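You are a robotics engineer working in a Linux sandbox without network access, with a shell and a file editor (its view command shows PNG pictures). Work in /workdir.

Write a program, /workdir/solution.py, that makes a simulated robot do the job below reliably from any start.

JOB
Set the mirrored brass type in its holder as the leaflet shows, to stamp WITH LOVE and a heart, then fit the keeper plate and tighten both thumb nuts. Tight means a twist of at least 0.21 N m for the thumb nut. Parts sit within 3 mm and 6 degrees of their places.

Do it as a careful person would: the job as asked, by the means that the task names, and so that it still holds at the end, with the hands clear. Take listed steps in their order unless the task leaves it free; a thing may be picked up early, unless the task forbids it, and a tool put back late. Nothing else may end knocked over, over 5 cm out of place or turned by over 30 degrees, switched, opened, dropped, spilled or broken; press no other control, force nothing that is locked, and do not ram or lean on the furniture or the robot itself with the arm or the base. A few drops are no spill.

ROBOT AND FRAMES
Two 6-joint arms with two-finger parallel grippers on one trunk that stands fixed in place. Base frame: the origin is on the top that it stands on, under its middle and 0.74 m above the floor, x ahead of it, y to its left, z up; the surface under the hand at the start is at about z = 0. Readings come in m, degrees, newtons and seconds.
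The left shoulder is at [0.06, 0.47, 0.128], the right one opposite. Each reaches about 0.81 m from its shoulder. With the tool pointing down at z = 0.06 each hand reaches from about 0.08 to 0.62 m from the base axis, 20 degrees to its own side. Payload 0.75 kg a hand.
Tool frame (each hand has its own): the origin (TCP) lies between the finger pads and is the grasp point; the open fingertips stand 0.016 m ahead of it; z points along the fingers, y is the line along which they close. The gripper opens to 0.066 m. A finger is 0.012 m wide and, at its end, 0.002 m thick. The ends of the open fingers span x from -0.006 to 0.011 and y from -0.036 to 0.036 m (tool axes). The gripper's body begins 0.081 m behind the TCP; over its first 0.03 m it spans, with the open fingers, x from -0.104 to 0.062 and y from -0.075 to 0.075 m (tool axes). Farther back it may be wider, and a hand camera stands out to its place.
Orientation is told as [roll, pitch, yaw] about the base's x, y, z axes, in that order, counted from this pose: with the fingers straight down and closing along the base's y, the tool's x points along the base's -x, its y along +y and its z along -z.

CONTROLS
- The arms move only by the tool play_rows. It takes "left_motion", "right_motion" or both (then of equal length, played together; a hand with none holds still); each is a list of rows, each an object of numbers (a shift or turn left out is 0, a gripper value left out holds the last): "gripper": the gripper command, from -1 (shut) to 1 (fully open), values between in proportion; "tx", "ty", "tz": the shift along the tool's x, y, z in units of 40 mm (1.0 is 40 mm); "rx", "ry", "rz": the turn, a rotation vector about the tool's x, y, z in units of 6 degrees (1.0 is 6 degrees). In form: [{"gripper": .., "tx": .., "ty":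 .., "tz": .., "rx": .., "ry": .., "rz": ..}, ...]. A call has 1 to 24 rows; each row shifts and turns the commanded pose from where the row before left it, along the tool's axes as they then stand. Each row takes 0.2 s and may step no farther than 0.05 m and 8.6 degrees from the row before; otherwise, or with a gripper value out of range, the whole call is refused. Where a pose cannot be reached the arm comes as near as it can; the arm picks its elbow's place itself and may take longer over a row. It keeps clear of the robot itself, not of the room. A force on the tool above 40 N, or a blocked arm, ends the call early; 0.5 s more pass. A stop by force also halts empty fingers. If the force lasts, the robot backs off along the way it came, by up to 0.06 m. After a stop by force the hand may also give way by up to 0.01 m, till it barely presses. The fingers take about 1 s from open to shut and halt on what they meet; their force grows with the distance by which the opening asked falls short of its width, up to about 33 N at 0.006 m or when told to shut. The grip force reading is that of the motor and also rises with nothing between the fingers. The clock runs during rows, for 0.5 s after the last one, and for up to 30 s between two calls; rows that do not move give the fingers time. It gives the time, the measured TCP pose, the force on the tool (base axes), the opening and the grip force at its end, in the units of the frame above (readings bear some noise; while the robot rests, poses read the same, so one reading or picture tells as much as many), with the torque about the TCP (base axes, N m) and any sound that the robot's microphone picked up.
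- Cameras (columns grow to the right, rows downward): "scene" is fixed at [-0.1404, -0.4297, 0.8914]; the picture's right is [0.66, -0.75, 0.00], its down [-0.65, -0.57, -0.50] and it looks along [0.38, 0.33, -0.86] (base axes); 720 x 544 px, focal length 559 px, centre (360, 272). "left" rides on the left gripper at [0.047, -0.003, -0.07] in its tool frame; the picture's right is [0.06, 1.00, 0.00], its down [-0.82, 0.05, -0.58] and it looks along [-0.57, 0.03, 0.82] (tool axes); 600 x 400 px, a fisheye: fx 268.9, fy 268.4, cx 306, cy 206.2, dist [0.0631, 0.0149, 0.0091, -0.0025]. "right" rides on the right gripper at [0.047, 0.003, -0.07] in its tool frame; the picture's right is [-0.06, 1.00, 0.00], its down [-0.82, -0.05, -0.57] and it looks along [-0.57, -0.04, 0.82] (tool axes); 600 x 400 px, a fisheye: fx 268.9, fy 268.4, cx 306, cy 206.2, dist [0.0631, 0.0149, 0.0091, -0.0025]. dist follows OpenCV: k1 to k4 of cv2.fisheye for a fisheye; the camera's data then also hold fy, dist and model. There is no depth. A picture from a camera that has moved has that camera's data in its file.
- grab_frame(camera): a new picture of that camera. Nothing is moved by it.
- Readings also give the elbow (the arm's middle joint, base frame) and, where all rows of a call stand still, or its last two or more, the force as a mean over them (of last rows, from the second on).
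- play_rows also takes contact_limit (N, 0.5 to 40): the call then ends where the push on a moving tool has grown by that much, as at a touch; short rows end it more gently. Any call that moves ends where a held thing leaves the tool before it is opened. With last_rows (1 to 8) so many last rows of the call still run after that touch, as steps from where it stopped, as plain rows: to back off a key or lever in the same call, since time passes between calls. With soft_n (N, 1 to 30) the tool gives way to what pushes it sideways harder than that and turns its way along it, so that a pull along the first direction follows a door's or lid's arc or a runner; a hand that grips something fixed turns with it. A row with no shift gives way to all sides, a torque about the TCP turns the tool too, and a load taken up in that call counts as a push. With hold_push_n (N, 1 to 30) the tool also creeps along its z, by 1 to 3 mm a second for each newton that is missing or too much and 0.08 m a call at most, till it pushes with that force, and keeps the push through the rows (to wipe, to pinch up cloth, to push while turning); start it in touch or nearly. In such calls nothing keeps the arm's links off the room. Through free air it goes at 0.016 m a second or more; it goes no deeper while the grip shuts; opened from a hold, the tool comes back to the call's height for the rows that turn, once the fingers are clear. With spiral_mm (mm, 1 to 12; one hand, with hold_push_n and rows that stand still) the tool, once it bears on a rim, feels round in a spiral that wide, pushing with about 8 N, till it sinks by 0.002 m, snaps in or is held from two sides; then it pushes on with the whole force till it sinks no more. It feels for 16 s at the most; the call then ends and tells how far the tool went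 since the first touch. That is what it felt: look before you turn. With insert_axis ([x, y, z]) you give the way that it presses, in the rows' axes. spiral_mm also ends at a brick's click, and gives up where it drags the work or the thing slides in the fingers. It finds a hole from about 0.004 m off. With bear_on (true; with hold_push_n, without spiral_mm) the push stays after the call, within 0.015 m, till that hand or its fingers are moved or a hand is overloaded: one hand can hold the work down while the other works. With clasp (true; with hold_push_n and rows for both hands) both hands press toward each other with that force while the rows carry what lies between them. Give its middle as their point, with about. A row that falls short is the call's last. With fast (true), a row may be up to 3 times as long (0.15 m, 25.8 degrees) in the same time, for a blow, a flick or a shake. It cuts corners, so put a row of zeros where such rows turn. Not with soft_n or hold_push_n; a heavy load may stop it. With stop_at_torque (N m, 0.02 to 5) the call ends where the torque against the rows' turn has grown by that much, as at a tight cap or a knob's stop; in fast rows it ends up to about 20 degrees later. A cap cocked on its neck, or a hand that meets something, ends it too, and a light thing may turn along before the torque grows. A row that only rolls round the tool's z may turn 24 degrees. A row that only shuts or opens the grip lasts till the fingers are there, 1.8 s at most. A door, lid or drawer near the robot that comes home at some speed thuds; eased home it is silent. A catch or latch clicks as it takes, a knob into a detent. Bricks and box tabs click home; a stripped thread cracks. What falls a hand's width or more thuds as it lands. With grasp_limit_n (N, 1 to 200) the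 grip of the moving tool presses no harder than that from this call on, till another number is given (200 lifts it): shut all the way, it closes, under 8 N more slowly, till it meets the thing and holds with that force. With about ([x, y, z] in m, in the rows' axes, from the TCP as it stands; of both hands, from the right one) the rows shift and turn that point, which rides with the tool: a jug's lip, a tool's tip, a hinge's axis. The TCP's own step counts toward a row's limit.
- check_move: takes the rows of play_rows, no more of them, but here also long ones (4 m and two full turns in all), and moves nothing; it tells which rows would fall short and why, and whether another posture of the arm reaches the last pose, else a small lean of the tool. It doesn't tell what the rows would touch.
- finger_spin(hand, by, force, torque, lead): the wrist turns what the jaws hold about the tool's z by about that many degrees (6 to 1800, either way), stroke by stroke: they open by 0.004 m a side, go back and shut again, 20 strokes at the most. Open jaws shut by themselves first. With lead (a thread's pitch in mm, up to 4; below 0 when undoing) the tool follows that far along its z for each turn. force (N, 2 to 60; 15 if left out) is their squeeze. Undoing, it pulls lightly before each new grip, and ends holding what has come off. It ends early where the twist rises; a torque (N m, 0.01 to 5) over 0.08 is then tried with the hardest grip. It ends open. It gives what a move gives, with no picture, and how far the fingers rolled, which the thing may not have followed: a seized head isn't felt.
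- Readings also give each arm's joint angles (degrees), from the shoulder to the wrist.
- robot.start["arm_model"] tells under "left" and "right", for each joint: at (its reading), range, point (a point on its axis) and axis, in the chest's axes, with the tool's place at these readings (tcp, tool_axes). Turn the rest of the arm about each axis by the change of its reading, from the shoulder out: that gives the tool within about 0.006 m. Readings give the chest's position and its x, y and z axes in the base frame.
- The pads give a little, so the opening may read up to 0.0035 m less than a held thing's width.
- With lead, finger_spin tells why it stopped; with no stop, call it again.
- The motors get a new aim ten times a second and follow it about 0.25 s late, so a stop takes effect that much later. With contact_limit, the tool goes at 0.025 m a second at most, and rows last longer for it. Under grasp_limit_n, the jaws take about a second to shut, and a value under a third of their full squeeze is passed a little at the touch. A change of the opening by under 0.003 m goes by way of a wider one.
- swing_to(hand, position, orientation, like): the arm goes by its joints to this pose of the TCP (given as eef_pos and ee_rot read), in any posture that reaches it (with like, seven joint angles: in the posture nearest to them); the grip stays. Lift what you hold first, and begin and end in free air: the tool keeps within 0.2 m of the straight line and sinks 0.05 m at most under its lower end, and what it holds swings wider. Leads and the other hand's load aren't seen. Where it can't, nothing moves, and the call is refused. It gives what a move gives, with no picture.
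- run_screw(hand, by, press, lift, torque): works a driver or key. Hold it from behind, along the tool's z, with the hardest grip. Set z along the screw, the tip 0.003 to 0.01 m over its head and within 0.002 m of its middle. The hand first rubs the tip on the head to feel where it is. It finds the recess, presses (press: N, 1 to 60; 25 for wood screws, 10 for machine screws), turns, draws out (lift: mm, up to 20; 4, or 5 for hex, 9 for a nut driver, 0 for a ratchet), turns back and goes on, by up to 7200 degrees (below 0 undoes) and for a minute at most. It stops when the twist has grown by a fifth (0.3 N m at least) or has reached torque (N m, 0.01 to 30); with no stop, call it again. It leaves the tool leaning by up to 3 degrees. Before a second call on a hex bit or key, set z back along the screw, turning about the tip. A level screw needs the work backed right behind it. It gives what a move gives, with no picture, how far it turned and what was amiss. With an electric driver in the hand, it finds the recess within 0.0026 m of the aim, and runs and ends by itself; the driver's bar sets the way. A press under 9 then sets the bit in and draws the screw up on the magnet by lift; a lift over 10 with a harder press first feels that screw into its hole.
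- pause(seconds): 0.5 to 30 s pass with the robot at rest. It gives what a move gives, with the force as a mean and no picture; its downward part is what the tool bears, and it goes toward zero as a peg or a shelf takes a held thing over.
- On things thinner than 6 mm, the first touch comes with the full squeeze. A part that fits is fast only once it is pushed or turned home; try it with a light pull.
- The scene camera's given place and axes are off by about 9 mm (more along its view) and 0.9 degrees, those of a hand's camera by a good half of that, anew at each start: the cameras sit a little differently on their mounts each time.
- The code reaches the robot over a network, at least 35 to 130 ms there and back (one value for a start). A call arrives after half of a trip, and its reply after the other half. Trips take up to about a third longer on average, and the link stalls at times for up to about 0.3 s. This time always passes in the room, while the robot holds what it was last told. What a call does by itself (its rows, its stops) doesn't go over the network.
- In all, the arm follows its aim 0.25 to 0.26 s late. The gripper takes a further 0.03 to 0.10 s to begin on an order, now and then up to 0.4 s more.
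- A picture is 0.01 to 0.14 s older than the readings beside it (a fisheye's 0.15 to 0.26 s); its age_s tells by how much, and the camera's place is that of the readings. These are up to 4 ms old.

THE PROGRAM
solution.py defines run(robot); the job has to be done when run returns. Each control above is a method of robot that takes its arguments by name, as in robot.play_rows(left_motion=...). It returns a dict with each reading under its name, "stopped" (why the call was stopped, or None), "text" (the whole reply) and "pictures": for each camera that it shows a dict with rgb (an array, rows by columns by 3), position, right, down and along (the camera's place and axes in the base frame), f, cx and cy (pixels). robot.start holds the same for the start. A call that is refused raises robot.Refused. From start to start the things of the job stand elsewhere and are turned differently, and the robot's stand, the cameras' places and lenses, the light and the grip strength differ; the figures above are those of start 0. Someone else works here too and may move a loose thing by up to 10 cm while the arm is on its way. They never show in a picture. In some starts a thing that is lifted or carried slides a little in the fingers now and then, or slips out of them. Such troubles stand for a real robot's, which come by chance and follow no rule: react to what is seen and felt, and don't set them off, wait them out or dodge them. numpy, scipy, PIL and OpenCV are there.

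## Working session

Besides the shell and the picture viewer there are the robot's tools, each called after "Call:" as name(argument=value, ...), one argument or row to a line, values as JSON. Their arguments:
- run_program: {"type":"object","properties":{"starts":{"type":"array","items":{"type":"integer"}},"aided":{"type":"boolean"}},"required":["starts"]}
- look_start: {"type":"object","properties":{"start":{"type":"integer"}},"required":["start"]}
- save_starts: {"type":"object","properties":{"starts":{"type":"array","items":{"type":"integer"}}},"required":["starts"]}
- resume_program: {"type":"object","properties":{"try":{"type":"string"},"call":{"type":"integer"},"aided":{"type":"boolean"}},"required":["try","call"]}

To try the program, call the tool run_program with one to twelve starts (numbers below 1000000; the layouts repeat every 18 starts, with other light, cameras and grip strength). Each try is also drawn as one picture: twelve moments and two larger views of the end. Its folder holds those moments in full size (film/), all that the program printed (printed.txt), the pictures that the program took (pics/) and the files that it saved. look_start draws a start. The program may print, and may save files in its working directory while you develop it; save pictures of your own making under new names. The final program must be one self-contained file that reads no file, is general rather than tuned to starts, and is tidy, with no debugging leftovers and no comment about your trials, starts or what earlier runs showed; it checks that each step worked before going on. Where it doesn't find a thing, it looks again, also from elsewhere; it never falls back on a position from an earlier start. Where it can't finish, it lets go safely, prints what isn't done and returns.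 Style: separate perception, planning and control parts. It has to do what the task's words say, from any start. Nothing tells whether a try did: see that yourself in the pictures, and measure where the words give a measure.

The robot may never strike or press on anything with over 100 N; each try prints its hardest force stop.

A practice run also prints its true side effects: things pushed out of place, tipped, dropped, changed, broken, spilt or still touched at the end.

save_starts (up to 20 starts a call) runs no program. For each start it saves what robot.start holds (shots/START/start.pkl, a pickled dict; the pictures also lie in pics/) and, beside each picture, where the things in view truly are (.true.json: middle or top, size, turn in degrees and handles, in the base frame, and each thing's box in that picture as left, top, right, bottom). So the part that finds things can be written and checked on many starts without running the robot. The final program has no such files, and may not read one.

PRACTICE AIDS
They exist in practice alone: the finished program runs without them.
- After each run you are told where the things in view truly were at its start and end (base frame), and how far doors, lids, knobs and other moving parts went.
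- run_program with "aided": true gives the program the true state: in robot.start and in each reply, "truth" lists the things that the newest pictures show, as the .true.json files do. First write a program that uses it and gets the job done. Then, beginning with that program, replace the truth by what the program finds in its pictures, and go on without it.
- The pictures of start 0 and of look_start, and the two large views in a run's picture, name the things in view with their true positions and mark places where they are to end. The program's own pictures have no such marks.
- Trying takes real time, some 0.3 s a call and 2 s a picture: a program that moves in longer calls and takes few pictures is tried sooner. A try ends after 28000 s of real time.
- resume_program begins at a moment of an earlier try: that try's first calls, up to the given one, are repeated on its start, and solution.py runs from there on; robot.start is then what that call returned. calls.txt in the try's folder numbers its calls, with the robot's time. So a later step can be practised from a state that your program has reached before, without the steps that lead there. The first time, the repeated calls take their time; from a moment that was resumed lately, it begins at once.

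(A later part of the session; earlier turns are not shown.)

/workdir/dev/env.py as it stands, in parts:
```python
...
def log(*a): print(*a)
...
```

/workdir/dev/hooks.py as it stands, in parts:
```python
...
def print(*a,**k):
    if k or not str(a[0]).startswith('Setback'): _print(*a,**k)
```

```bash
cd /workdir; cp -r src /tmp/src_backup_6; python3 - <<'E'
import re,glob,numpy as np
R=[]
for f in glob.glob('runs/03[45]_*/log.txt'):
    for l in open(f):
        if ' steer ' in l:
            g=re.findall(r'\[([^\[\]]*)\]',l)[1:]; a,b=[np.array(x.split(),float) for x in g[:2]]; R.append((b[2]-a[2],float(l.split()[-1])))
R=np.array(R)
for lo in range(-2,14,2):
    m=(R[:,0]>=lo)&(R[:,0]<lo+2)
    if m.any(): print(lo,m.sum(),R[m,1].mean().round(1),R[m,1].max())
E
cat dev/m_h.py; cat dev/v9.py | head -40; cat dev/p1.py
```

```text
-2 294 0.2 9.5
0 882 1.9 11.7
2 139 2.8 12.0
4 19 7.0 11.0
8 5 14.9 15.7
# stress test of the row: blocks are dropped over the holder or tipped over in the slot
def _tr(rig):
    r=rig.robot.grab_frame(camera='scene'); _N[0]+=1
    tr=r.get('truth') or []; tr=tr['things'] if isinstance(tr,dict) else tr
    _DATA.setdefault('truth',{})[_N[0]]=tr; Hi=inverse(_W[0].holder.pose); out=[]
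    for t in tr:
        p=apply(Hi,t['centre'])
        if 'block' in t['name'] and abs(p[0])<.04 and abs(p[1])<.14: out.append((p[1],f"{_short(t['name'])[:2]}{np.round(p*1e3).astype(int).tolist()}/{t['tilt']}".replace(', ',',')))
    return ' '.join(s for _,s in sorted(out))
_S=int(os.getcwd().split('start')[-1].split('_')[0]); _R=np.random.default_rng(_S); _W=[]
_TODO={int(k):int(v) for k,v in zip((_R.integers(1,4),_R.integers(4,7),_R.integers(7,9)),_R.permutation(4))}
_step=Job.step
def _st(self):
    _check(self); _dump(); _step(self)
Job.step=_st
_sb=Job.set_block
def _s2(self,hand,seat):
    w=self.world; kind=_TODO.get(len(w.row))
    if kind is None: return _sb(self,hand,seat)
    del _TODO[len(w.row)]; log('SCENARIO',kind,len(w.row))
    if kind<3:
        at=[shift(_R.uniform(-.004,.004),_R.uniform(.003,.012),0),shift(_R.uniform(-.003,.003),-_R.uniform(.006,.013),0),shift(_R.uniform(-.014,.014),_R.uniform(-.02,.02),0)][kind]
        t=w.holder.pose@at@seat@pose(rot_x(_R.uniform(-15,15)*DEG)@rot_z(_R.uniform(-15,15)*DEG*(kind==2)))
        self.hover(hand,t@hand.held.tool); hand.grip(.04); hand.rig.call('pause',seconds=1); hand.grip(0); log('DROPPED',_tr(self.rig)); self.check_hold(hand)
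    _sb(self,hand,seat); b=w.row[-1]
    m=Planner(w,self.hands,b,[]).moves(b.pose,True)[0]; self.hover(m.hand,b.pose@m.grip.tool); self.grasp(m); h=m.hand; s=w.seat(b)
    h.carry(w.holder.pose@shift(0,.002,.004)@s); h.carry(w.holder.pose@shift(0,s[1,3]+.009,SLOT_FLOOR+.002)@pose(rot_x(-33*DEG))@shift(0,-s[1,3]-.007,-SLOT_FLOOR)@s,touch=True)
    self.let_go(h,w.holder.pose@s); log('TIPPED',_tr(self.rig))
Job.set_block=_s2
_er=Job.even_row
def _e2(self): log('TRUTH',_tr(self.rig)); _er(self)
Job.even_row=_e2
Job.undone=lambda self:ROW[len(self.world.row):]+['check']*bool(self.row_checks)
def run(robot):
    try:
        rig,world=_begin(robot); _W.append(world); job=Job(rig,world)
        job.work(); job.leave(); log('END',job.undone(),_tr(rig)); print('END',job.undone()); _check(job)
    except Exception: log(traceback.format_exc()); print('EXC')
    _dump()
exec(open('/workdir/dev/env.py').read())
ims=[]
for run in (sys.argv[1:] or SURV):
    eyes,P,ps,W,T=loadsurvey(run); t0=time.process_time()
    lf,sc,sh=find_leaflet(P,ps['board']); t1=time.process_time()
    def taken(g):
        near=lambda F,S,m: box_distance(apply(inverse(F),g)*[1,1,0],S.boxes[:,:,:]*[1,1,0]).min(-1)<m
        q=apply(inverse(lf),g)
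        return near(ps['holder'],HOLDER,.004)|near(ps['keeper'],KEEPER,.004)|((q[...,0]>0)&(abs(q[...,1])<.21))|(length(g[...,:2])<.05)
    N=find_nuts(P,((-.06,ps['board'][0,3]+.2),(-.55,.55)),ps['board'],groundof(ps),taken); out=[]
    for b in N:
        k=min(T,key=lambda k:length(apply(W,T[k]['centre'])-b.middle)); t=T[k]; e=(apply(W,t['centre'])-b.middle)*1e3
        out.append(f"{k[:3]} {e.round(1) if k[:3]=='nut' else b.middle} {tilt_of(b.pose[:3,2])/DEG:.0f}/{t['tilt']} {b.info[0]:.2f} {b.info[1]:.2f}")
    r=inverse(ps['board'])@lf
    print(run[4:],f'{t1-t0:.1f}s {time.process_time()-t1:.1f}s leaf {sc:.2f} {sh:.2f}',(r[:2,3]*1e3).round(),round(heading(r[:3,0])/DEG),round(tilt_of(r[:3,2])/DEG),'|','; '.join(out))
    p=P[13 if len(P)==22 else 2]; a=p.rgb.copy(); wire(a,p,LEAFLET,lf); ims.append(a[100:])
save('/tmp/m.png',grid(ims[:9],3))
exec(open('/workdir/dev/env.py').read())
eyes,P,ps,W,T=loadsurvey('007_start2')
class H:
    def __init__(s,n,side): s.name,s.side,s.eye,s.failed=n,side,eyes[n],[]; s.eye.set(np.zeros(18))
hands=[H('left',1),H('right',-1)]
def mkworld(s,leaf=.17):
    T=truth(s); k=T['keeper']['centre']; board=shift(k[0]-.02,k[1],0); h=T['holder']
    hp=pose(rot_z(wrap(2*(h['yaw']+90)*DEG)/2)@rot_y(-h['tilt']*DEG*(s!=14)),h['centre'])@shift(0,0,-.019)
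    w=World(dict(board=board,holder=hp,keeper=board@shift(.02,0,.02)),shift(k[0]-.02+leaf,k[1],0)@LEAFLET_LEAN,[(.06,.47),(.06,-.47)])
    for n,t in T.items():
        if n in('holder','keeper') or n[:4]=='type': continue
        c=np.array(t['centre'],float)
        if n[:3]=='nut':
            d=c-board[:3,3]; o=np.array([np.sign(d[0]),0,0]) if abs(d[0])-.12>abs(d[1])-.31 else np.array([0,np.sign(d[1]),0])
            w.loose.append(Thing(NUT,pose(rotation(cross(UP,o)*t['tilt']*DEG),c)@shift(0,0,-.0065),'nut')); continue
        sh=BLANK if n=='blank' else LETTER; c[2]=t['foot_top_z'][0]; R=rest_poses(sh)[{0:0,90:2,95:3}[t['tilt']]]
        b=Thing(sh,pose(rot_z((t['yaw']+90+FLIP*(t['tilt']>0))*DEG),c)@R,n.upper() if len(n)==1 else n); w.loose.append(b)
    return w
FLIP=int(os.environ.get('FLIP',0))
for s in map(int,sys.argv[1:] or range(18)):
    w=mkworld(s); out=[]; t0=time.process_time()
    for i,n in enumerate(ROW+['keeper','nut','nut']):
        th=w.keeper if n=='keeper' else next(t for t in w.loose if t.name==n)
        if n=='keeper': goals=[w.holder.pose@pose(rot_z(a*DEG),(0,0,RAIL_TOP)) for a in(0,180)]
        elif n=='nut': goals=[w.holder.pose@pose(rot_z(a*DEG),(0,STUD_OFFSET*(1 if i==11 else -1),STUD_TOP)) for a in range(0,360,30)]
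        else: goals=[w.holder.pose@slot_pose(i)@pose(rot_z(a*DEG)) for a in((0,180) if n in SYMMETRIC else(0,))]
        o=''
        for step in range(5):
            pl=Planner(w,hands,th,goals); m=pl.plan()
            if not m: o+='**NONE'; break
            where,fin=pl.place(m.hand,m.grip); lean=lambda p:round(tilt_of(-(p@m.grip.tool)[:3,2])/DEG)
            o+=m.hand.name[0]+(f'{m.ease:.1f}'[1:] if m.ease<.9 else '')+(f'/{lean(th.pose)}>{lean(where)}' if lean(th.pose)>9 or lean(where)>9 else '')+('' if fin else f'({where[0,3]*100:.0f},{where[1,3]*100:.0f})')
            th.pose=where
            if fin: break
        th.pose=goals[0]
        if th in w.loose: w.loose.remove(th)
        (w.row if i<10 else w.fitted).append(th); out.append(f'{n[:2]}:{o}')
    print(s,f'{time.process_time()-t0:.0f}s',' '.join(out),flush=True)
```

```bash
cd /workdir; ls; ls src dev; wc -l src/*; diff -r src /tmp/src_backup_6 && echo same
```

```text
dev
pics
runs
shots
solution.py
src
start0
dev:
ba0.py
ba1.py
base0.py
base1.py
build.sh
c1.py
ed.py
env.py
fing.pkl
fing0.py
fing1.py
fit0.py
h1.py
h2.py
h3.py
h4.py
hb1.py
hb2.py
hb3.py
hk1.py
hk2.py
hk3.py
hooks.py
k1.py
k2.py
kin1.py
lay.py
lg.sh
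m_a.py
m_b.py
m_c.py
m_collect.py
m_d.py
m_e.py
m_f.py
m_g.py
m_h.py
m_i.py
m_servo.py
m_servo2.py
mont.py
mv.py
mv2.py
mv3.py
n1.py
n10.py
n11.py
n12.py
n2.py
n3.py
n4.py
n5.py
n6.py
n7.py
n8.py
n9.py
n9b.py
nutlib.py
p1.py
p2.py
poses.pkl
r1.py
resume.txt
s1.py
s2.py
s3.py
s4.py
sc1.py
sc2.py
sm.sh
t1.py
t2.py
t3.py
t4.py
t5.py
t6.py
t7.py
t8.py
t9.py
v1.py
v10.py
v2.py
v2b.py
v2c.py
v2d.py
v3.py
v4.py
v5.py
v6.py
v7.py
v8.py
v9.py
vis0.py
w1.py
w2.py
w3.py
w4.py

src:
a_geometry.py
b_models.py
c_vision.py
d_calibrate.py
e_things.py
f_world.py
g_plan.py
m_control.py
n_skills.py
p_job.py
   177 src/a_geometry.py
   235 src/b_models.py
   251 src/c_vision.py
   149 src/d_calibrate.py
   396 src/e_things.py
   351 src/f_world.py
   353 src/g_plan.py
   155 src/m_control.py
   506 src/n_skills.py
   221 src/p_job.py
  2794 total
same
```

```bash
cd /workdir; cat src/p_job.py
```

```text
# ======================================================================================
# The job
# ======================================================================================

def explore(rig):
    """Calibrates the arms and finds everything on the table, if need be from other heights too."""
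    eyes = [hand.eye for hand in rig.hands]
    for lift in 0, 30 * MM, 15 * MM:
        for eye in eyes:
            eye.set(np.zeros(18))
        pictures = survey(rig, lift)
        poses = calibrate(eyes, pictures)
        leaflet = find_leaflet(pictures, poses["board"]) if poses else None
        if leaflet is not None:
            world = World(poses, leaflet, [apply(eye.base, eye.linkage.shoulder) for eye in eyes])
            world.take_stock(pictures)
            return world
    raise Setback("the board, the holder, the keeper and the leaflet were not all found")


def turned(seat, angles):
    return [seat @ pose(rot_z(angle * DEG)) for angle in angles]


class Job(Fitter):
    """Decides step by step what is to be done next, and makes up for setbacks."""

    def __init__(self, rig, world):
        super().__init__(rig, world)
        self.missing = []  # things that have to be looked for
        self.surveys = 0

    def undone(self):
        world = self.world
        return ([f"set {name}" for name in ROW[len(world.row):]] + ["fit the keeper"] * (not world.fitted)
                + ["tighten a nut"] * (2 - len(world.tight)))

    def work(self):
        setbacks = 0
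        for _ in range(160):
            if not self.undone() or setbacks > 35 or self.surveys > 5:
                return
            try:
                self.step()
            except Setback as setback:
                print(f"Setback: {setback}")
                log('SETBACK', setback)
                setbacks += 1
                self.missing += [setback.thing] if isinstance(setback, Missing) else []

    def step(self):
        world = self.world
        loose_nuts = [nut for nut in world.fitted[1:] if nut not in world.tight]
        if any(hand.held for hand in self.hands):
            self.put_away()
        elif self.missing:
            self.search(self.missing.pop())
        elif self.row_checks:
            self.row_checks -= 1
            self.even_row()
            self.row_checks = 0
        elif len(world.row) < len(ROW):
            self.fetch_block(ROW[len(world.row)])
        elif not world.fitted:
            self.find_keeper()
            self.fetch("keeper", world.keeper, turned(shift(0, 0, RAIL_TOP), (0, 180)), self.fit_keeper)
        elif loose_nuts:
            self.tighten(loose_nuts[0])
        elif len(world.nuts + world.fitted[1:]) < 2:
            self.look_over()
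        else:
            self.fetch_nut(max(world.nuts[::-1], key=lambda nut: world.ground(nut.middle) > 12 * MM))

    def fetch_block(self, name):
        """Takes the next block toward its place in the row, once nothing lies on the holder."""
        world, block = self.world, self.choose_block(name)
        seats = turned(slot_pose(len(world.row)), (0, 180) if name in SYMMETRIC else (0,))
        if world.strays:
            self.clear_away(max(world.strays, key=lambda stray: stray.middle[2]), seats)
        elif block:
            self.fetch(name, block, seats, self.set_block)
        else:
            self.seek_block(name, seats[0])

    def seek_block(self, name, seat):
        """Looks for a block all over the table, in its own place in the row, and among those taken for others."""
        self.look_over()
        if self.choose_block(name):
            return
        block = Thing(BLANK if name == "blank" else LETTER, self.world.holder.pose @ seat, name)
        if self.stands(block):
            log('  ADOPTED', name)
            self.world.row.append(block)
            self.row_checks = 2
        else:
            for other in self.world.blocks:
                other.sure = False

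    def fetch_nut(self, nut):
        """Takes a nut toward the free stud, or the nearer one."""
        world = self.world
        if not nut.standing and not nut.sure:
            return self.inspect_nut(nut)
        side = -world.seat(world.fitted[1])[1, 3] if world.fitted[1:] else world.seat(nut)[1, 3]
        stud = shift(0, math.copysign(STUD_OFFSET, side), STUD_TOP)
        self.fetch("nut", nut, turned(stud, range(0, 360, 30)), self.start_nut)

    def choose_block(self, name):
        """The block that is the one wanted, or else the one that most likely is."""
        def doubt(block):
            if block.name == name:
                return 0 if block.sure else 1
            if block.name is None:
                return 2 if block.standing else 3
            return 5 if block.sure else 4

        block = min(self.world.blocks[::-1], key=doubt, default=None)
        return block if block and doubt(block) < 5 else None

    def planner(self, thing, seats):
        return Planner(self.world, self.hands, thing, [self.world.holder.pose @ seat for seat in seats])

    def reach_for(self, thing, seats, least_rests=0):
        """Brings a hand over a thing; gives the Move to take it, or None if it has to be planned anew."""
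        move = self.planner(thing, seats).plan(least_rests)
        if not move:
            raise Missing(thing, "cannot be taken")
        log('approach', thing.name, thing.sure, thing.middle / MM)
        return self.approach(move)

    def take(self, move, seats, least_rests=0):
        """Picks a thing up; gives where it is to go next, and whether that is one of the seats."""
        self.pick(move)
        where, final = self.planner(move.grip.thing, seats).place(move.hand, move.hand.held, least_rests)
        if where is None:
            move.hand.failed.append(self.origin @ move.grip.tool)
            raise Setback("there is no place for the thing in the hand")
        return where, final

    def fetch(self, name, thing, seats, fit):
        """Takes a thing one stage nearer to one of its seats."""
        move = self.reach_for(thing, seats)
        if thing in self.world.blocks and thing.standing and not thing.sure:
            self.read_closely(thing)
        elif move and (thing.name == name or not thing.standing):
            where, final = self.take(move, seats)
            if final:
                fit(move.hand, inverse(self.world.holder.pose) @ where)
            else:
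                self.put_down(move.hand, where)

    def clear_away(self, block, seats):
        """Takes a block that has fallen on the holder to a rest on the table."""
        move = self.reach_for(block, seats, 1)
        if move:
            self.row_checks = 2
            self.put_down(move.hand, self.take(move, seats, 1)[0])

    def read_closely(self, block):
        pictures = block.views[-1:] + self.look_at(block.middle + 15 * MM * UP, 2, 0.13)
        self.world.name_block(block, pictures)
        log('read closely', block.name)
        if block.name is None:
            raise Missing(block, "cannot be read")
        block.sure = True

    def put_away(self):
        for hand in self.hands:
            if hand.held and hand.held.thing in self.world.row:
                self.let_go(hand, hand.carried)
            elif hand.held:
                hand.rise()
                self.check_hold(hand)
                planner = Planner(self.world, self.hands, hand.held.thing, [self.origin])
                self.put_down(hand, planner.refuge(hand, hand.held, self.origin))

    def search(self, thing):
        """Looks for a thing round the place where it was last known to be."""
        self.world.forget(thing)
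        if len(self.world.row) < len(ROW) and length(thing.middle - self.world.holder.middle) < 0.14:
            self.row_checks = 2  # it may have fallen on the row
        if thing in (self.world.holder, self.world.keeper):
            self.look_over()
        else:
            self.world.take_stock(self.look_at(thing.middle, 4, 0.22), around(thing.middle, 0.14))
            for found in self.world.loose:
                found.confirmed = length(found.middle - thing.middle) < 6 * MM
            if thing.shape is NUT and all(length(nut.middle - thing.middle) > 20 * MM for nut in self.world.nuts):
                self.world.mirages.append(thing)
        log('stock', [(t.name, np.round(t.middle * 1e3).astype(int).tolist(), round(tilt_of(t.pose[:3, 2]) / DEG)) for t in self.world.loose if length(t.middle - thing.middle) < 0.16])

    def look_over(self):
        self.surveys += 1
        for hand in self.hands:
            self.park(hand)
        pictures = survey(self.rig, self.surveys % 3 * 12 * MM)
        self.world.find_bars(pictures)
        self.world.take_stock(pictures)
        log('survey', [(t.name, np.round(t.middle * 1e3).astype(int).tolist(), round(tilt_of(t.pose[:3, 2]) / DEG)) for t in self.world.loose])

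    def leave(self):
        """Lets go of what is held and takes both hands clear."""
        for action in [self.put_away] * 2 + [functools.partial(self.park, hand) for hand in self.hands]:
            try:
                action()
            except Setback as setback:
                print(f"Setback: {setback}")


def run(robot):
    rig = Rig(robot)
    try:
        job = Job(rig, explore(rig))
    except Setback as setback:
        print(f"Nothing was done: {setback}")
        return
    job.work()
    job.leave()
    print("Not done: " + ", ".join(job.undone()) if job.undone() else "The job is done.")
```

```bash
cd /workdir; cat src/g_plan.py
```

```text
# ======================================================================================
# Planning
# ======================================================================================

TRAVEL = 70 * MM  # whatever moves across the table keeps above this height
FULL_OPENING = 66 * MM
MOST_LEAN = 53 * DEG
RELEASE = 7 * MM  # by this much the fingers open to let go


def finger_skin(opening):
    finger = FINGER + [0, opening / 2, 0]
    return np.vstack([finger, finger * [1, -1, 1]])


def lifted(tool, skin):
    """A tool pose raised till the hand and these points on it are at the height for travel."""
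    lowest = min(apply(tool, skin)[:, 2].min(), (apply(tool, PALM[:, :3])[:, 2] - PALM[:, 3]).min())
    return raised(tool, max(TRAVEL - lowest, 0))


class Room:
    """The solids among which the hands have to move."""

    def __init__(self, world, without=()):
        solids = [(inverse(where), corners) for where, boxes in world.solids(without) for corners in boxes]
        self.frames, self.boxes = (np.array(column) for column in zip(*solids))
        self.boxes[0, 1, 2] -= 3 * MM  # the fingertips may come close to the board and the table
        self.table = -3 * MM

    def distances(self, points, which=slice(None)):
        """Distance of each point (the last axis) from each of these solids."""
        frames, boxes = self.frames[which], self.boxes[which, :, :, None]
        local = frames[:, :3, :3] @ points.T + frames[:, :3, 3:]
        beyond = np.maximum(boxes[:, 0] - local, local - boxes[:, 1])
        return np.sqrt((np.maximum(beyond, 0) ** 2).sum(1)) + np.minimum(beyond.max(1), 0)

    def gap(self, points, radii=0.0):
        """Least distance of balls from the solids and the table, as far as it is small."""
        centre = points.mean(0, keepdims=True)
        near = self.distances(centre)[:, 0] < np.max(length(points - centre) + radii) + 20 * MM
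        heights = points[None, :, 2] - self.table
        return float((np.vstack([heights, self.distances(points, near)]) - radii).min())

    def ease(self, eye, tool, skin=None):
        """How freely an arm takes a pose: 1 is ample, 0 is touching or at the limit of a joint."""
        joints = eye.joints(tool)
        ease = min(eye.linkage.margin(joints) / (8 * DEG), 1)
        if ease > 0 and skin is not None:
            ease = min(ease, self.gap(apply(tool, skin)) / (5 * MM))
        if ease > 0:
            shoulder, elbow, wrist = apply(eye.base, eye.linkage.chain(joints + eye.offsets)[1][1:4])
            share = np.linspace(0, 1, 7)[:, None]
            palm, upper_arm = apply(tool, PALM[:, :3]), shoulder + share * (elbow - shoulder)
            gap = min(self.gap(palm, PALM[:, 3]), self.gap(wrist + share * (elbow - wrist), 35 * MM))
            # The robot keeps the hand well away from its own upper arm.
            own_gap = (length(palm - upper_arm[:, None]) - PALM[:, 3]).min() - 55 * MM
            ease = min(ease, gap / (14 * MM), own_gap / (75 * MM))
        return ease

    def access(self, eye, tool, skin=None, load=()):
        """The same for a pose to which the hand comes down from above."""
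        ease = self.ease(eye, tool, skin)
        if ease > 0:
            ease = min(ease, self.ease(eye, lifted(tool, np.vstack([FINGER[:8], *load]))))
        return ease


class Grip:
    """A way to hold a thing: the tool's pose in the frame of the thing, and the width held.

    Only a square grip serves to put the thing in its place on the holder.
    """

    def __init__(self, thing, tool, width, square, cost):
        self.thing, self.tool, self.width, self.square, self.cost = thing, tool, width, square, cost

    @property
    def load(self):
        """The corners of the thing in the tool frame."""
        return apply(inverse(self.tool), self.thing.shape.corners().reshape(-1, 3))


def pinch(point, closing, approach):
    """The tool pose that has its pads at a point."""
    return pose(np.column_stack([cross(closing, approach), closing, approach]), point) @ inverse(PAD)


def block_grips(block, where):
    height = block.shape.height
    for axis, sign, angle in itertools.product(range(3), (1, -1), range(-180, 180, 10)):
        closing = sign * np.eye(3)[axis]
        if abs(where[2, axis]) > 0.4 or (axis == 0 and where[2, 2] < -0.5):
            continue
        approach = rotation(closing * angle * DEG) @ ((0, 0, -1) if axis < 2 else (1, 0, 0))
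        lean = tilt_of(-where[:3, :3] @ approach)
        if lean > MOST_LEAN:
            continue
        width = (2 * SHANK_HALF, 2 * BLOCK_HALF, block.shape.solid[-1, 1, 2])[axis]
        point = UP * (height - 7 * MM if axis < 2 and where[2, 2] > -0.5 else width / 2)
        rises = (0,) if abs(where[2, 2]) > 0.5 else (0, 4) if lean > 12 * DEG else (0, 4, 6)
        for rise in np.array(rises) * MM:
            yield Grip(block, pinch(point + rise * where[2, :3], closing, approach), width,
                       axis == angle == rise == 0, lean / DEG / 50 + (axis == 2) + rise / (4 * MM))


def nut_grips(nut, where):
    flat = abs(where[2, 2]) > math.cos(7 * DEG)
    level = heading(cross(UP, where[2, :3]))
    for yaw, angle in itertools.product(range(0, 360, 15), range(-180, 180, 20 if flat else 10)):
        closing = rot_z(level + yaw * DEG)[:, 0]
        approach = rotation(closing * angle * DEG) @ -UP
        lean, slope = tilt_of(-where[:3, :3] @ approach), abs(where[2, :3] @ closing)
        if lean < MOST_LEAN and slope < 0.45:
            for rise in 0, 3 * MM:
                yield Grip(nut, pinch(7 * MM * UP + 1.5 * MM * approach + rise * where[2, :3], closing, approach),
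                           2 * NUT_RADIUS, flat and angle == rise == 0, lean / DEG / 50 + rise / (3 * MM) + 2 * slope)


def keeper_grips(keeper, _):
    for sign in 1, -1:
        yield Grip(keeper, pinch(1.5 * MM * UP, np.array([sign, 0.0, 0.0]), -UP), 42 * MM, True, 0)


def grips_of(thing, where):
    return {NUT: nut_grips, KEEPER: keeper_grips}.get(thing.shape, block_grips)(thing, where)


class Move:
    """A hand takes a thing with a grip, coming down with this opening."""

    def __init__(self, hand, grip, opening, ease):
        self.hand, self.grip, self.opening, self.ease = hand, grip, opening, ease


class Planner:
    """Finds how a thing gets to one of its goals, if need be by way of rests on the table.

    At a rest the thing may be stood up, gripped anew or taken over by the other hand.
    """

    # Pairs of the number of rests and the least ease, in the order in which they are tried.
    LEVELS = (0, 0.9), (0, 0.55), (1, 0.9), (1, 0.55), (0, 0.3), (1, 0.3), (2, 0.55), (2, 0.3), (1, 0.1), (2, 0.1)

    def __init__(self, world, hands, thing, goals):
        self.world, self.hands, self.thing, self.goals = world, hands, thing, goals
        self.room = Room(world, [thing])
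        self.known = {}

    def remember(self, key, work):
            self.known[key] = work()

    @staticmethod
    def promise(hand, tool):
        """1 for a tool pose that is new, less for one at which the hand has failed before."""
        failures = sum(length(step_between(tool, old) / ([8 * MM] * 3 + [15 * DEG] * 3)) < 1 for old in hand.failed)
        return 1 / (1 + failures) ** 2

    def take(self, hand, grip, where):
        """The Move with the opening that suits best."""
        tool, best = where @ grip.tool, Move(hand, grip, grip.width, -1.0)
        limit = self.room.access(hand.eye, tool) * self.promise(hand, tool)
        for spare, worth in (16 * MM, 1.0), (10 * MM, 0.85), (6 * MM, 0.5):
            if min(limit, worth) > max(best.ease, 0):
                opening = min(grip.width + spare, FULL_OPENING)
                ease = min(limit, worth, self.room.gap(apply(tool, finger_skin(opening))) / (4 * MM))
                best = Move(hand, grip, opening, ease) if ease > best.ease else best
        return best

    def moves(self, where, square):
        """The ways to take the thing from a pose, the most natural first."""
        def cost(move):
            joints = move.hand.eye.joints(where @ move.grip.tool)
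            return move.grip.cost + 0.1 * abs(joints[5]) - 0.3 * min(joints[2], 1.3) - 2 * move.ease

        grips = [grip for grip in grips_of(self.thing, where) if grip.square or not square]
        moves = [self.take(hand, grip, where) for hand in self.hands for grip in grips]
        return sorted((move for move in moves if move.ease > 0), key=cost)

    def rests(self):
        """Poses on free spots near the goal: first those that stand, then those that lie."""
        spots = ground_grid((0.12, 0.44), (-0.36, 0.37), 0, 15 * MM).reshape(-1, 3).astype(float)
        spots[:, 2] = self.world.ground(spots)
        edge = np.abs(apply(inverse(self.world.board), spots)[:, :2]) - BOARD[1, :2]
        free = self.room.distances(spots + 12 * MM * UP)[1:].min(0)
        keep = (np.abs(edge.max(1)) > 22 * MM) & (free > 26 * MM)
        spots, free = spots[keep], free[keep]
        merit = 4 * np.minimum(free, 50 * MM) - length(spots - self.goals[0][:3, 3])
        chosen = []
        for spot in spots[np.argsort(-merit)]:
            if len(chosen) < 14 and all(length(spot - other) > 55 * MM for other in chosen):
                chosen.append(spot)
        nut = self.thing.shape is NUT
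        lying = [nut_rest(90 * DEG, 0)] if nut else rest_poses(self.thing.shape)[2:]
        kinds = [np.eye(4)] + [rest @ pose(rot_z(spin * DEG)) for spin in range(0, 360, 30 if nut else 180)
                               for rest in lying]
        return [[pose(rot_z(yaw * DEG), spot) @ kind for spot in chosen for yaw in range(0, 360, 30)]
                for kind in kinds]

    def destination(self, hand, grip, rests, need):
        """Where a hand brings what it holds, with so many rests yet to come; None if nowhere."""
        def access(where, skin):
            return self.remember((id(hand), grip, where.tobytes()), lambda: self.room.access(
                hand.eye, where @ grip.tool, skin, grip.load) * self.promise(hand, where @ grip.tool))

        if rests == 0:
            goals = [goal for goal in self.goals if grip.square and access(goal, None) >= need]
            return min(goals, key=lambda goal: abs(hand.eye.joints(goal @ grip.tool)[5]), default=None)
        skin, tried = finger_skin(grip.width + RELEASE), 0
        for kind in self.remember("rests", self.rests)[:1 if rests == 1 else None]:
            tool = kind[0] @ grip.tool
            if tilt_of(-tool[:3, 2]) < MOST_LEAN + 3 * DEG and abs(tool[2, 1]) < 0.3:
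                for where in kind:
                    if access(where, skin) >= need:
                        if self.first_move(where, rests - 1, need):
                            return where
                        tried += 1
                        if rests > 1 and tried > 8:
                            return None
        return None

    def first_move(self, where, rests, need):
        def search():
            moves = self.remember((where.tobytes(), rests == 0), lambda: self.moves(where, rests == 0))
            return next((move for move in moves if move.ease >= need
                         and self.destination(move.hand, move.grip, rests, need) is not None), None)
        return self.remember((where.tobytes(), rests, need), search)

    def plan(self, least_rests=0):
        """The Move with which the thing's way begins, or None."""
        moves = (self.first_move(self.thing.pose, *level) for level in self.LEVELS if level[0] >= least_rests)
        return next((move for move in moves if move), None)

    def place(self, hand, grip, least_rests=0):
        """Where a hand puts down what it holds, and whether that is the goal."""
        for rests, need in self.LEVELS:
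            where = self.destination(hand, grip, rests, need) if rests >= least_rests else None
            if where is not None:
                return where, rests == 0
        return None, False

    def refuge(self, hand, grip, origin):
        """Where a hand can put away what it holds: where it came from, or else on a free spot."""
        skin = finger_skin(grip.width + RELEASE)
        places = [origin] + ([] if self.thing.shape is KEEPER else sum(self.rests(), []))
        eases = ((self.room.access(hand.eye, where @ grip.tool, skin, grip.load)
                  * self.promise(hand, where @ grip.tool), where) for where in places)
        return next((where for ease, where in eases if ease > 0.3), origin)

    def renew(self, move, tool):
        """The Move that comes nearest to a planned tool pose now that the thing has been measured."""
        grips = [grip for grip in grips_of(self.thing, self.thing.pose) if grip.square or not move.grip.square]
        misses = [length(step_between(tool, self.thing.pose @ grip.tool) / ([15 * MM] * 3 + [20 * DEG] * 3))
                  for grip in grips]
        moves = [(self.take(move.hand, grip, self.thing.pose), miss) for grip, miss in zip(grips, misses) if miss < 1]
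        moves = [(new, miss) for new, miss in moves if new.ease > 0.5 * move.ease]
        return max(moves, key=lambda pair: pair[0].ease - pair[1], default=[None])[0]


def eased(first, goals):
    """Joint goals with a last step that slows down, so that the arm does not overshoot."""
    while True:
        before, last = ([first] + goals)[-2:]
        if np.abs(last - before)[:3].max() < 1.2 * DEG and np.abs(last - before).max() < 3 * DEG:
            return goals
        goals = goals[:-1] + [before + 0.6 * (last - before), last]


def divided(first, last, distance, angle):
    """Poses along a straight line, at most so far apart."""
    change = step_between(first, last)
    count = math.ceil(max(length(change[:3]) / distance, length(change[3:]) / angle, 1))
    return [first @ step_pose(change * k / count) for k in range(1, count + 1)]


def sweep(eye, stops, skin, pace=1.0):
    """Joint goals that lead evenly through these joint angles and keep the height for travel."""
    goals = []
    for first, last in zip(stops, stops[1:]):
        distance = length(eye.tool(last)[:3, 3] - eye.tool(first)[:3, 3])
        count = math.ceil(max(distance / (40 * MM), np.abs(last - first).sum() / (22 * DEG), 0.5) / pace)
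        goals += [eye.joints(lifted(eye.tool(first + (last - first) * k / count), skin))
                  for k in range(1, count + 1)]
    return eased(stops[0], goals)


def plan_route(room, hand, target, skin, pace):
    """Joint goals to a target; where the direct way is tight, by way of open ground."""
    eye, first, last = hand.eye, hand.joints, hand.eye.joints(target)
    ways = [[]]
    for x, y in (0.25, 0.24), (0.24, 0.10), (0.29, 0.36):
        hub = eye.joints(tool_pose((x, hand.side * y, 0.13)))
        early, late = np.append(hub[:5], first[5]), np.append(hub[:5], last[5])
        ways += [[early], [late], [early, late]]
    ample = min(room.ease(eye, hand.tool, skin), room.ease(eye, target, skin), 0.9) - 0.1
    best = -np.inf, None
    for way in ways:
        goals = sweep(eye, [first, *way, last], skin, pace)
        ease = min(room.ease(eye, eye.tool(goal), skin) for goal in goals)
        best = (ease, goals) if ease > best[0] else best
        if ease >= ample:
            break
    if best[0] < min(ample, 0):
        raise Setback(f"there is no free way for the {hand.name} arm")
    return best[1]


def plan_views(room, hands, point, count, distance, aim):
    """Pairs of a hand and a tool pose that show a point from as many sides as may be.

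    The point appears above the middle of the picture by the aim, which is a share of its distance.
    """
    options, skin = [], finger_skin(FULL_OPENING)
    for hand, yaw, pitch in itertools.product(hands, range(0, 360, 30), (10, -15, 30)):
        tool = tool_pose((0, 0, 0), yaw * DEG, pitch * DEG)
        camera = tool @ hand.eye.mount
        sight = camera[:3, :3] @ unit(np.array([0, -aim, 1]))
        tool = lifted(shift(*(point - distance * sight - camera[:3, 3])) @ tool, skin)
        ease = room.ease(hand.eye, tool, skin)
        if ease > 0.5:
            options.append((ease - sight[2] + hand.side * np.sign(point[1]), sight, hand, tool))
    chosen = []
    while options and len(chosen) < count:
        merits = [merit - 3 * sum((sight @ other[1]) ** 8 for other in chosen) for merit, sight, _, _ in options]
        chosen.append(options.pop(int(np.argmax(merits))))
    return [option[2:] for option in chosen]


def over_nut(eye, where, wrist):
    """The tool pose from which the fingers turn a nut, with the wrist at an angle."""
    tool = where @ pose(TOOL_DOWN, 20 * MM * UP)
    return tool @ pose(rot_z(wrist - eye.joints(tool)[5]))


def plan_strokes(room, hands, where):
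    """The hand that best turns a nut, and the angles of its wrist at both ends of a stroke."""
    options, skin, angles = [], finger_skin(2 * NUT_RADIUS + 14 * MM), np.arange(-165, 166, 15) * DEG
    for hand in hands:
        tools = [over_nut(hand.eye, where, angle) for angle in angles]
        eases = [room.access(hand.eye, tool, skin) * Planner.promise(hand, tool) for tool in tools]
        bent = min(hand.eye.joints(tools[0])[2], 1.3)
        for first, last in itertools.combinations(range(len(angles)), 2):
            ease = min(eases[first:last + 1])
            if last - first in (6, 9, 12, 15) and ease > 0:
                merit = min(ease, 0.7) + 0.1 * bent + 0.01 * (last - first) - 0.001 * abs(angles[first] + angles[last])
                options.append((merit, hand, angles[first], angles[last]))
    if not options:
        raise Setback("no hand can turn the nut")
    return max(options, key=lambda option: option[0])[1:]
```

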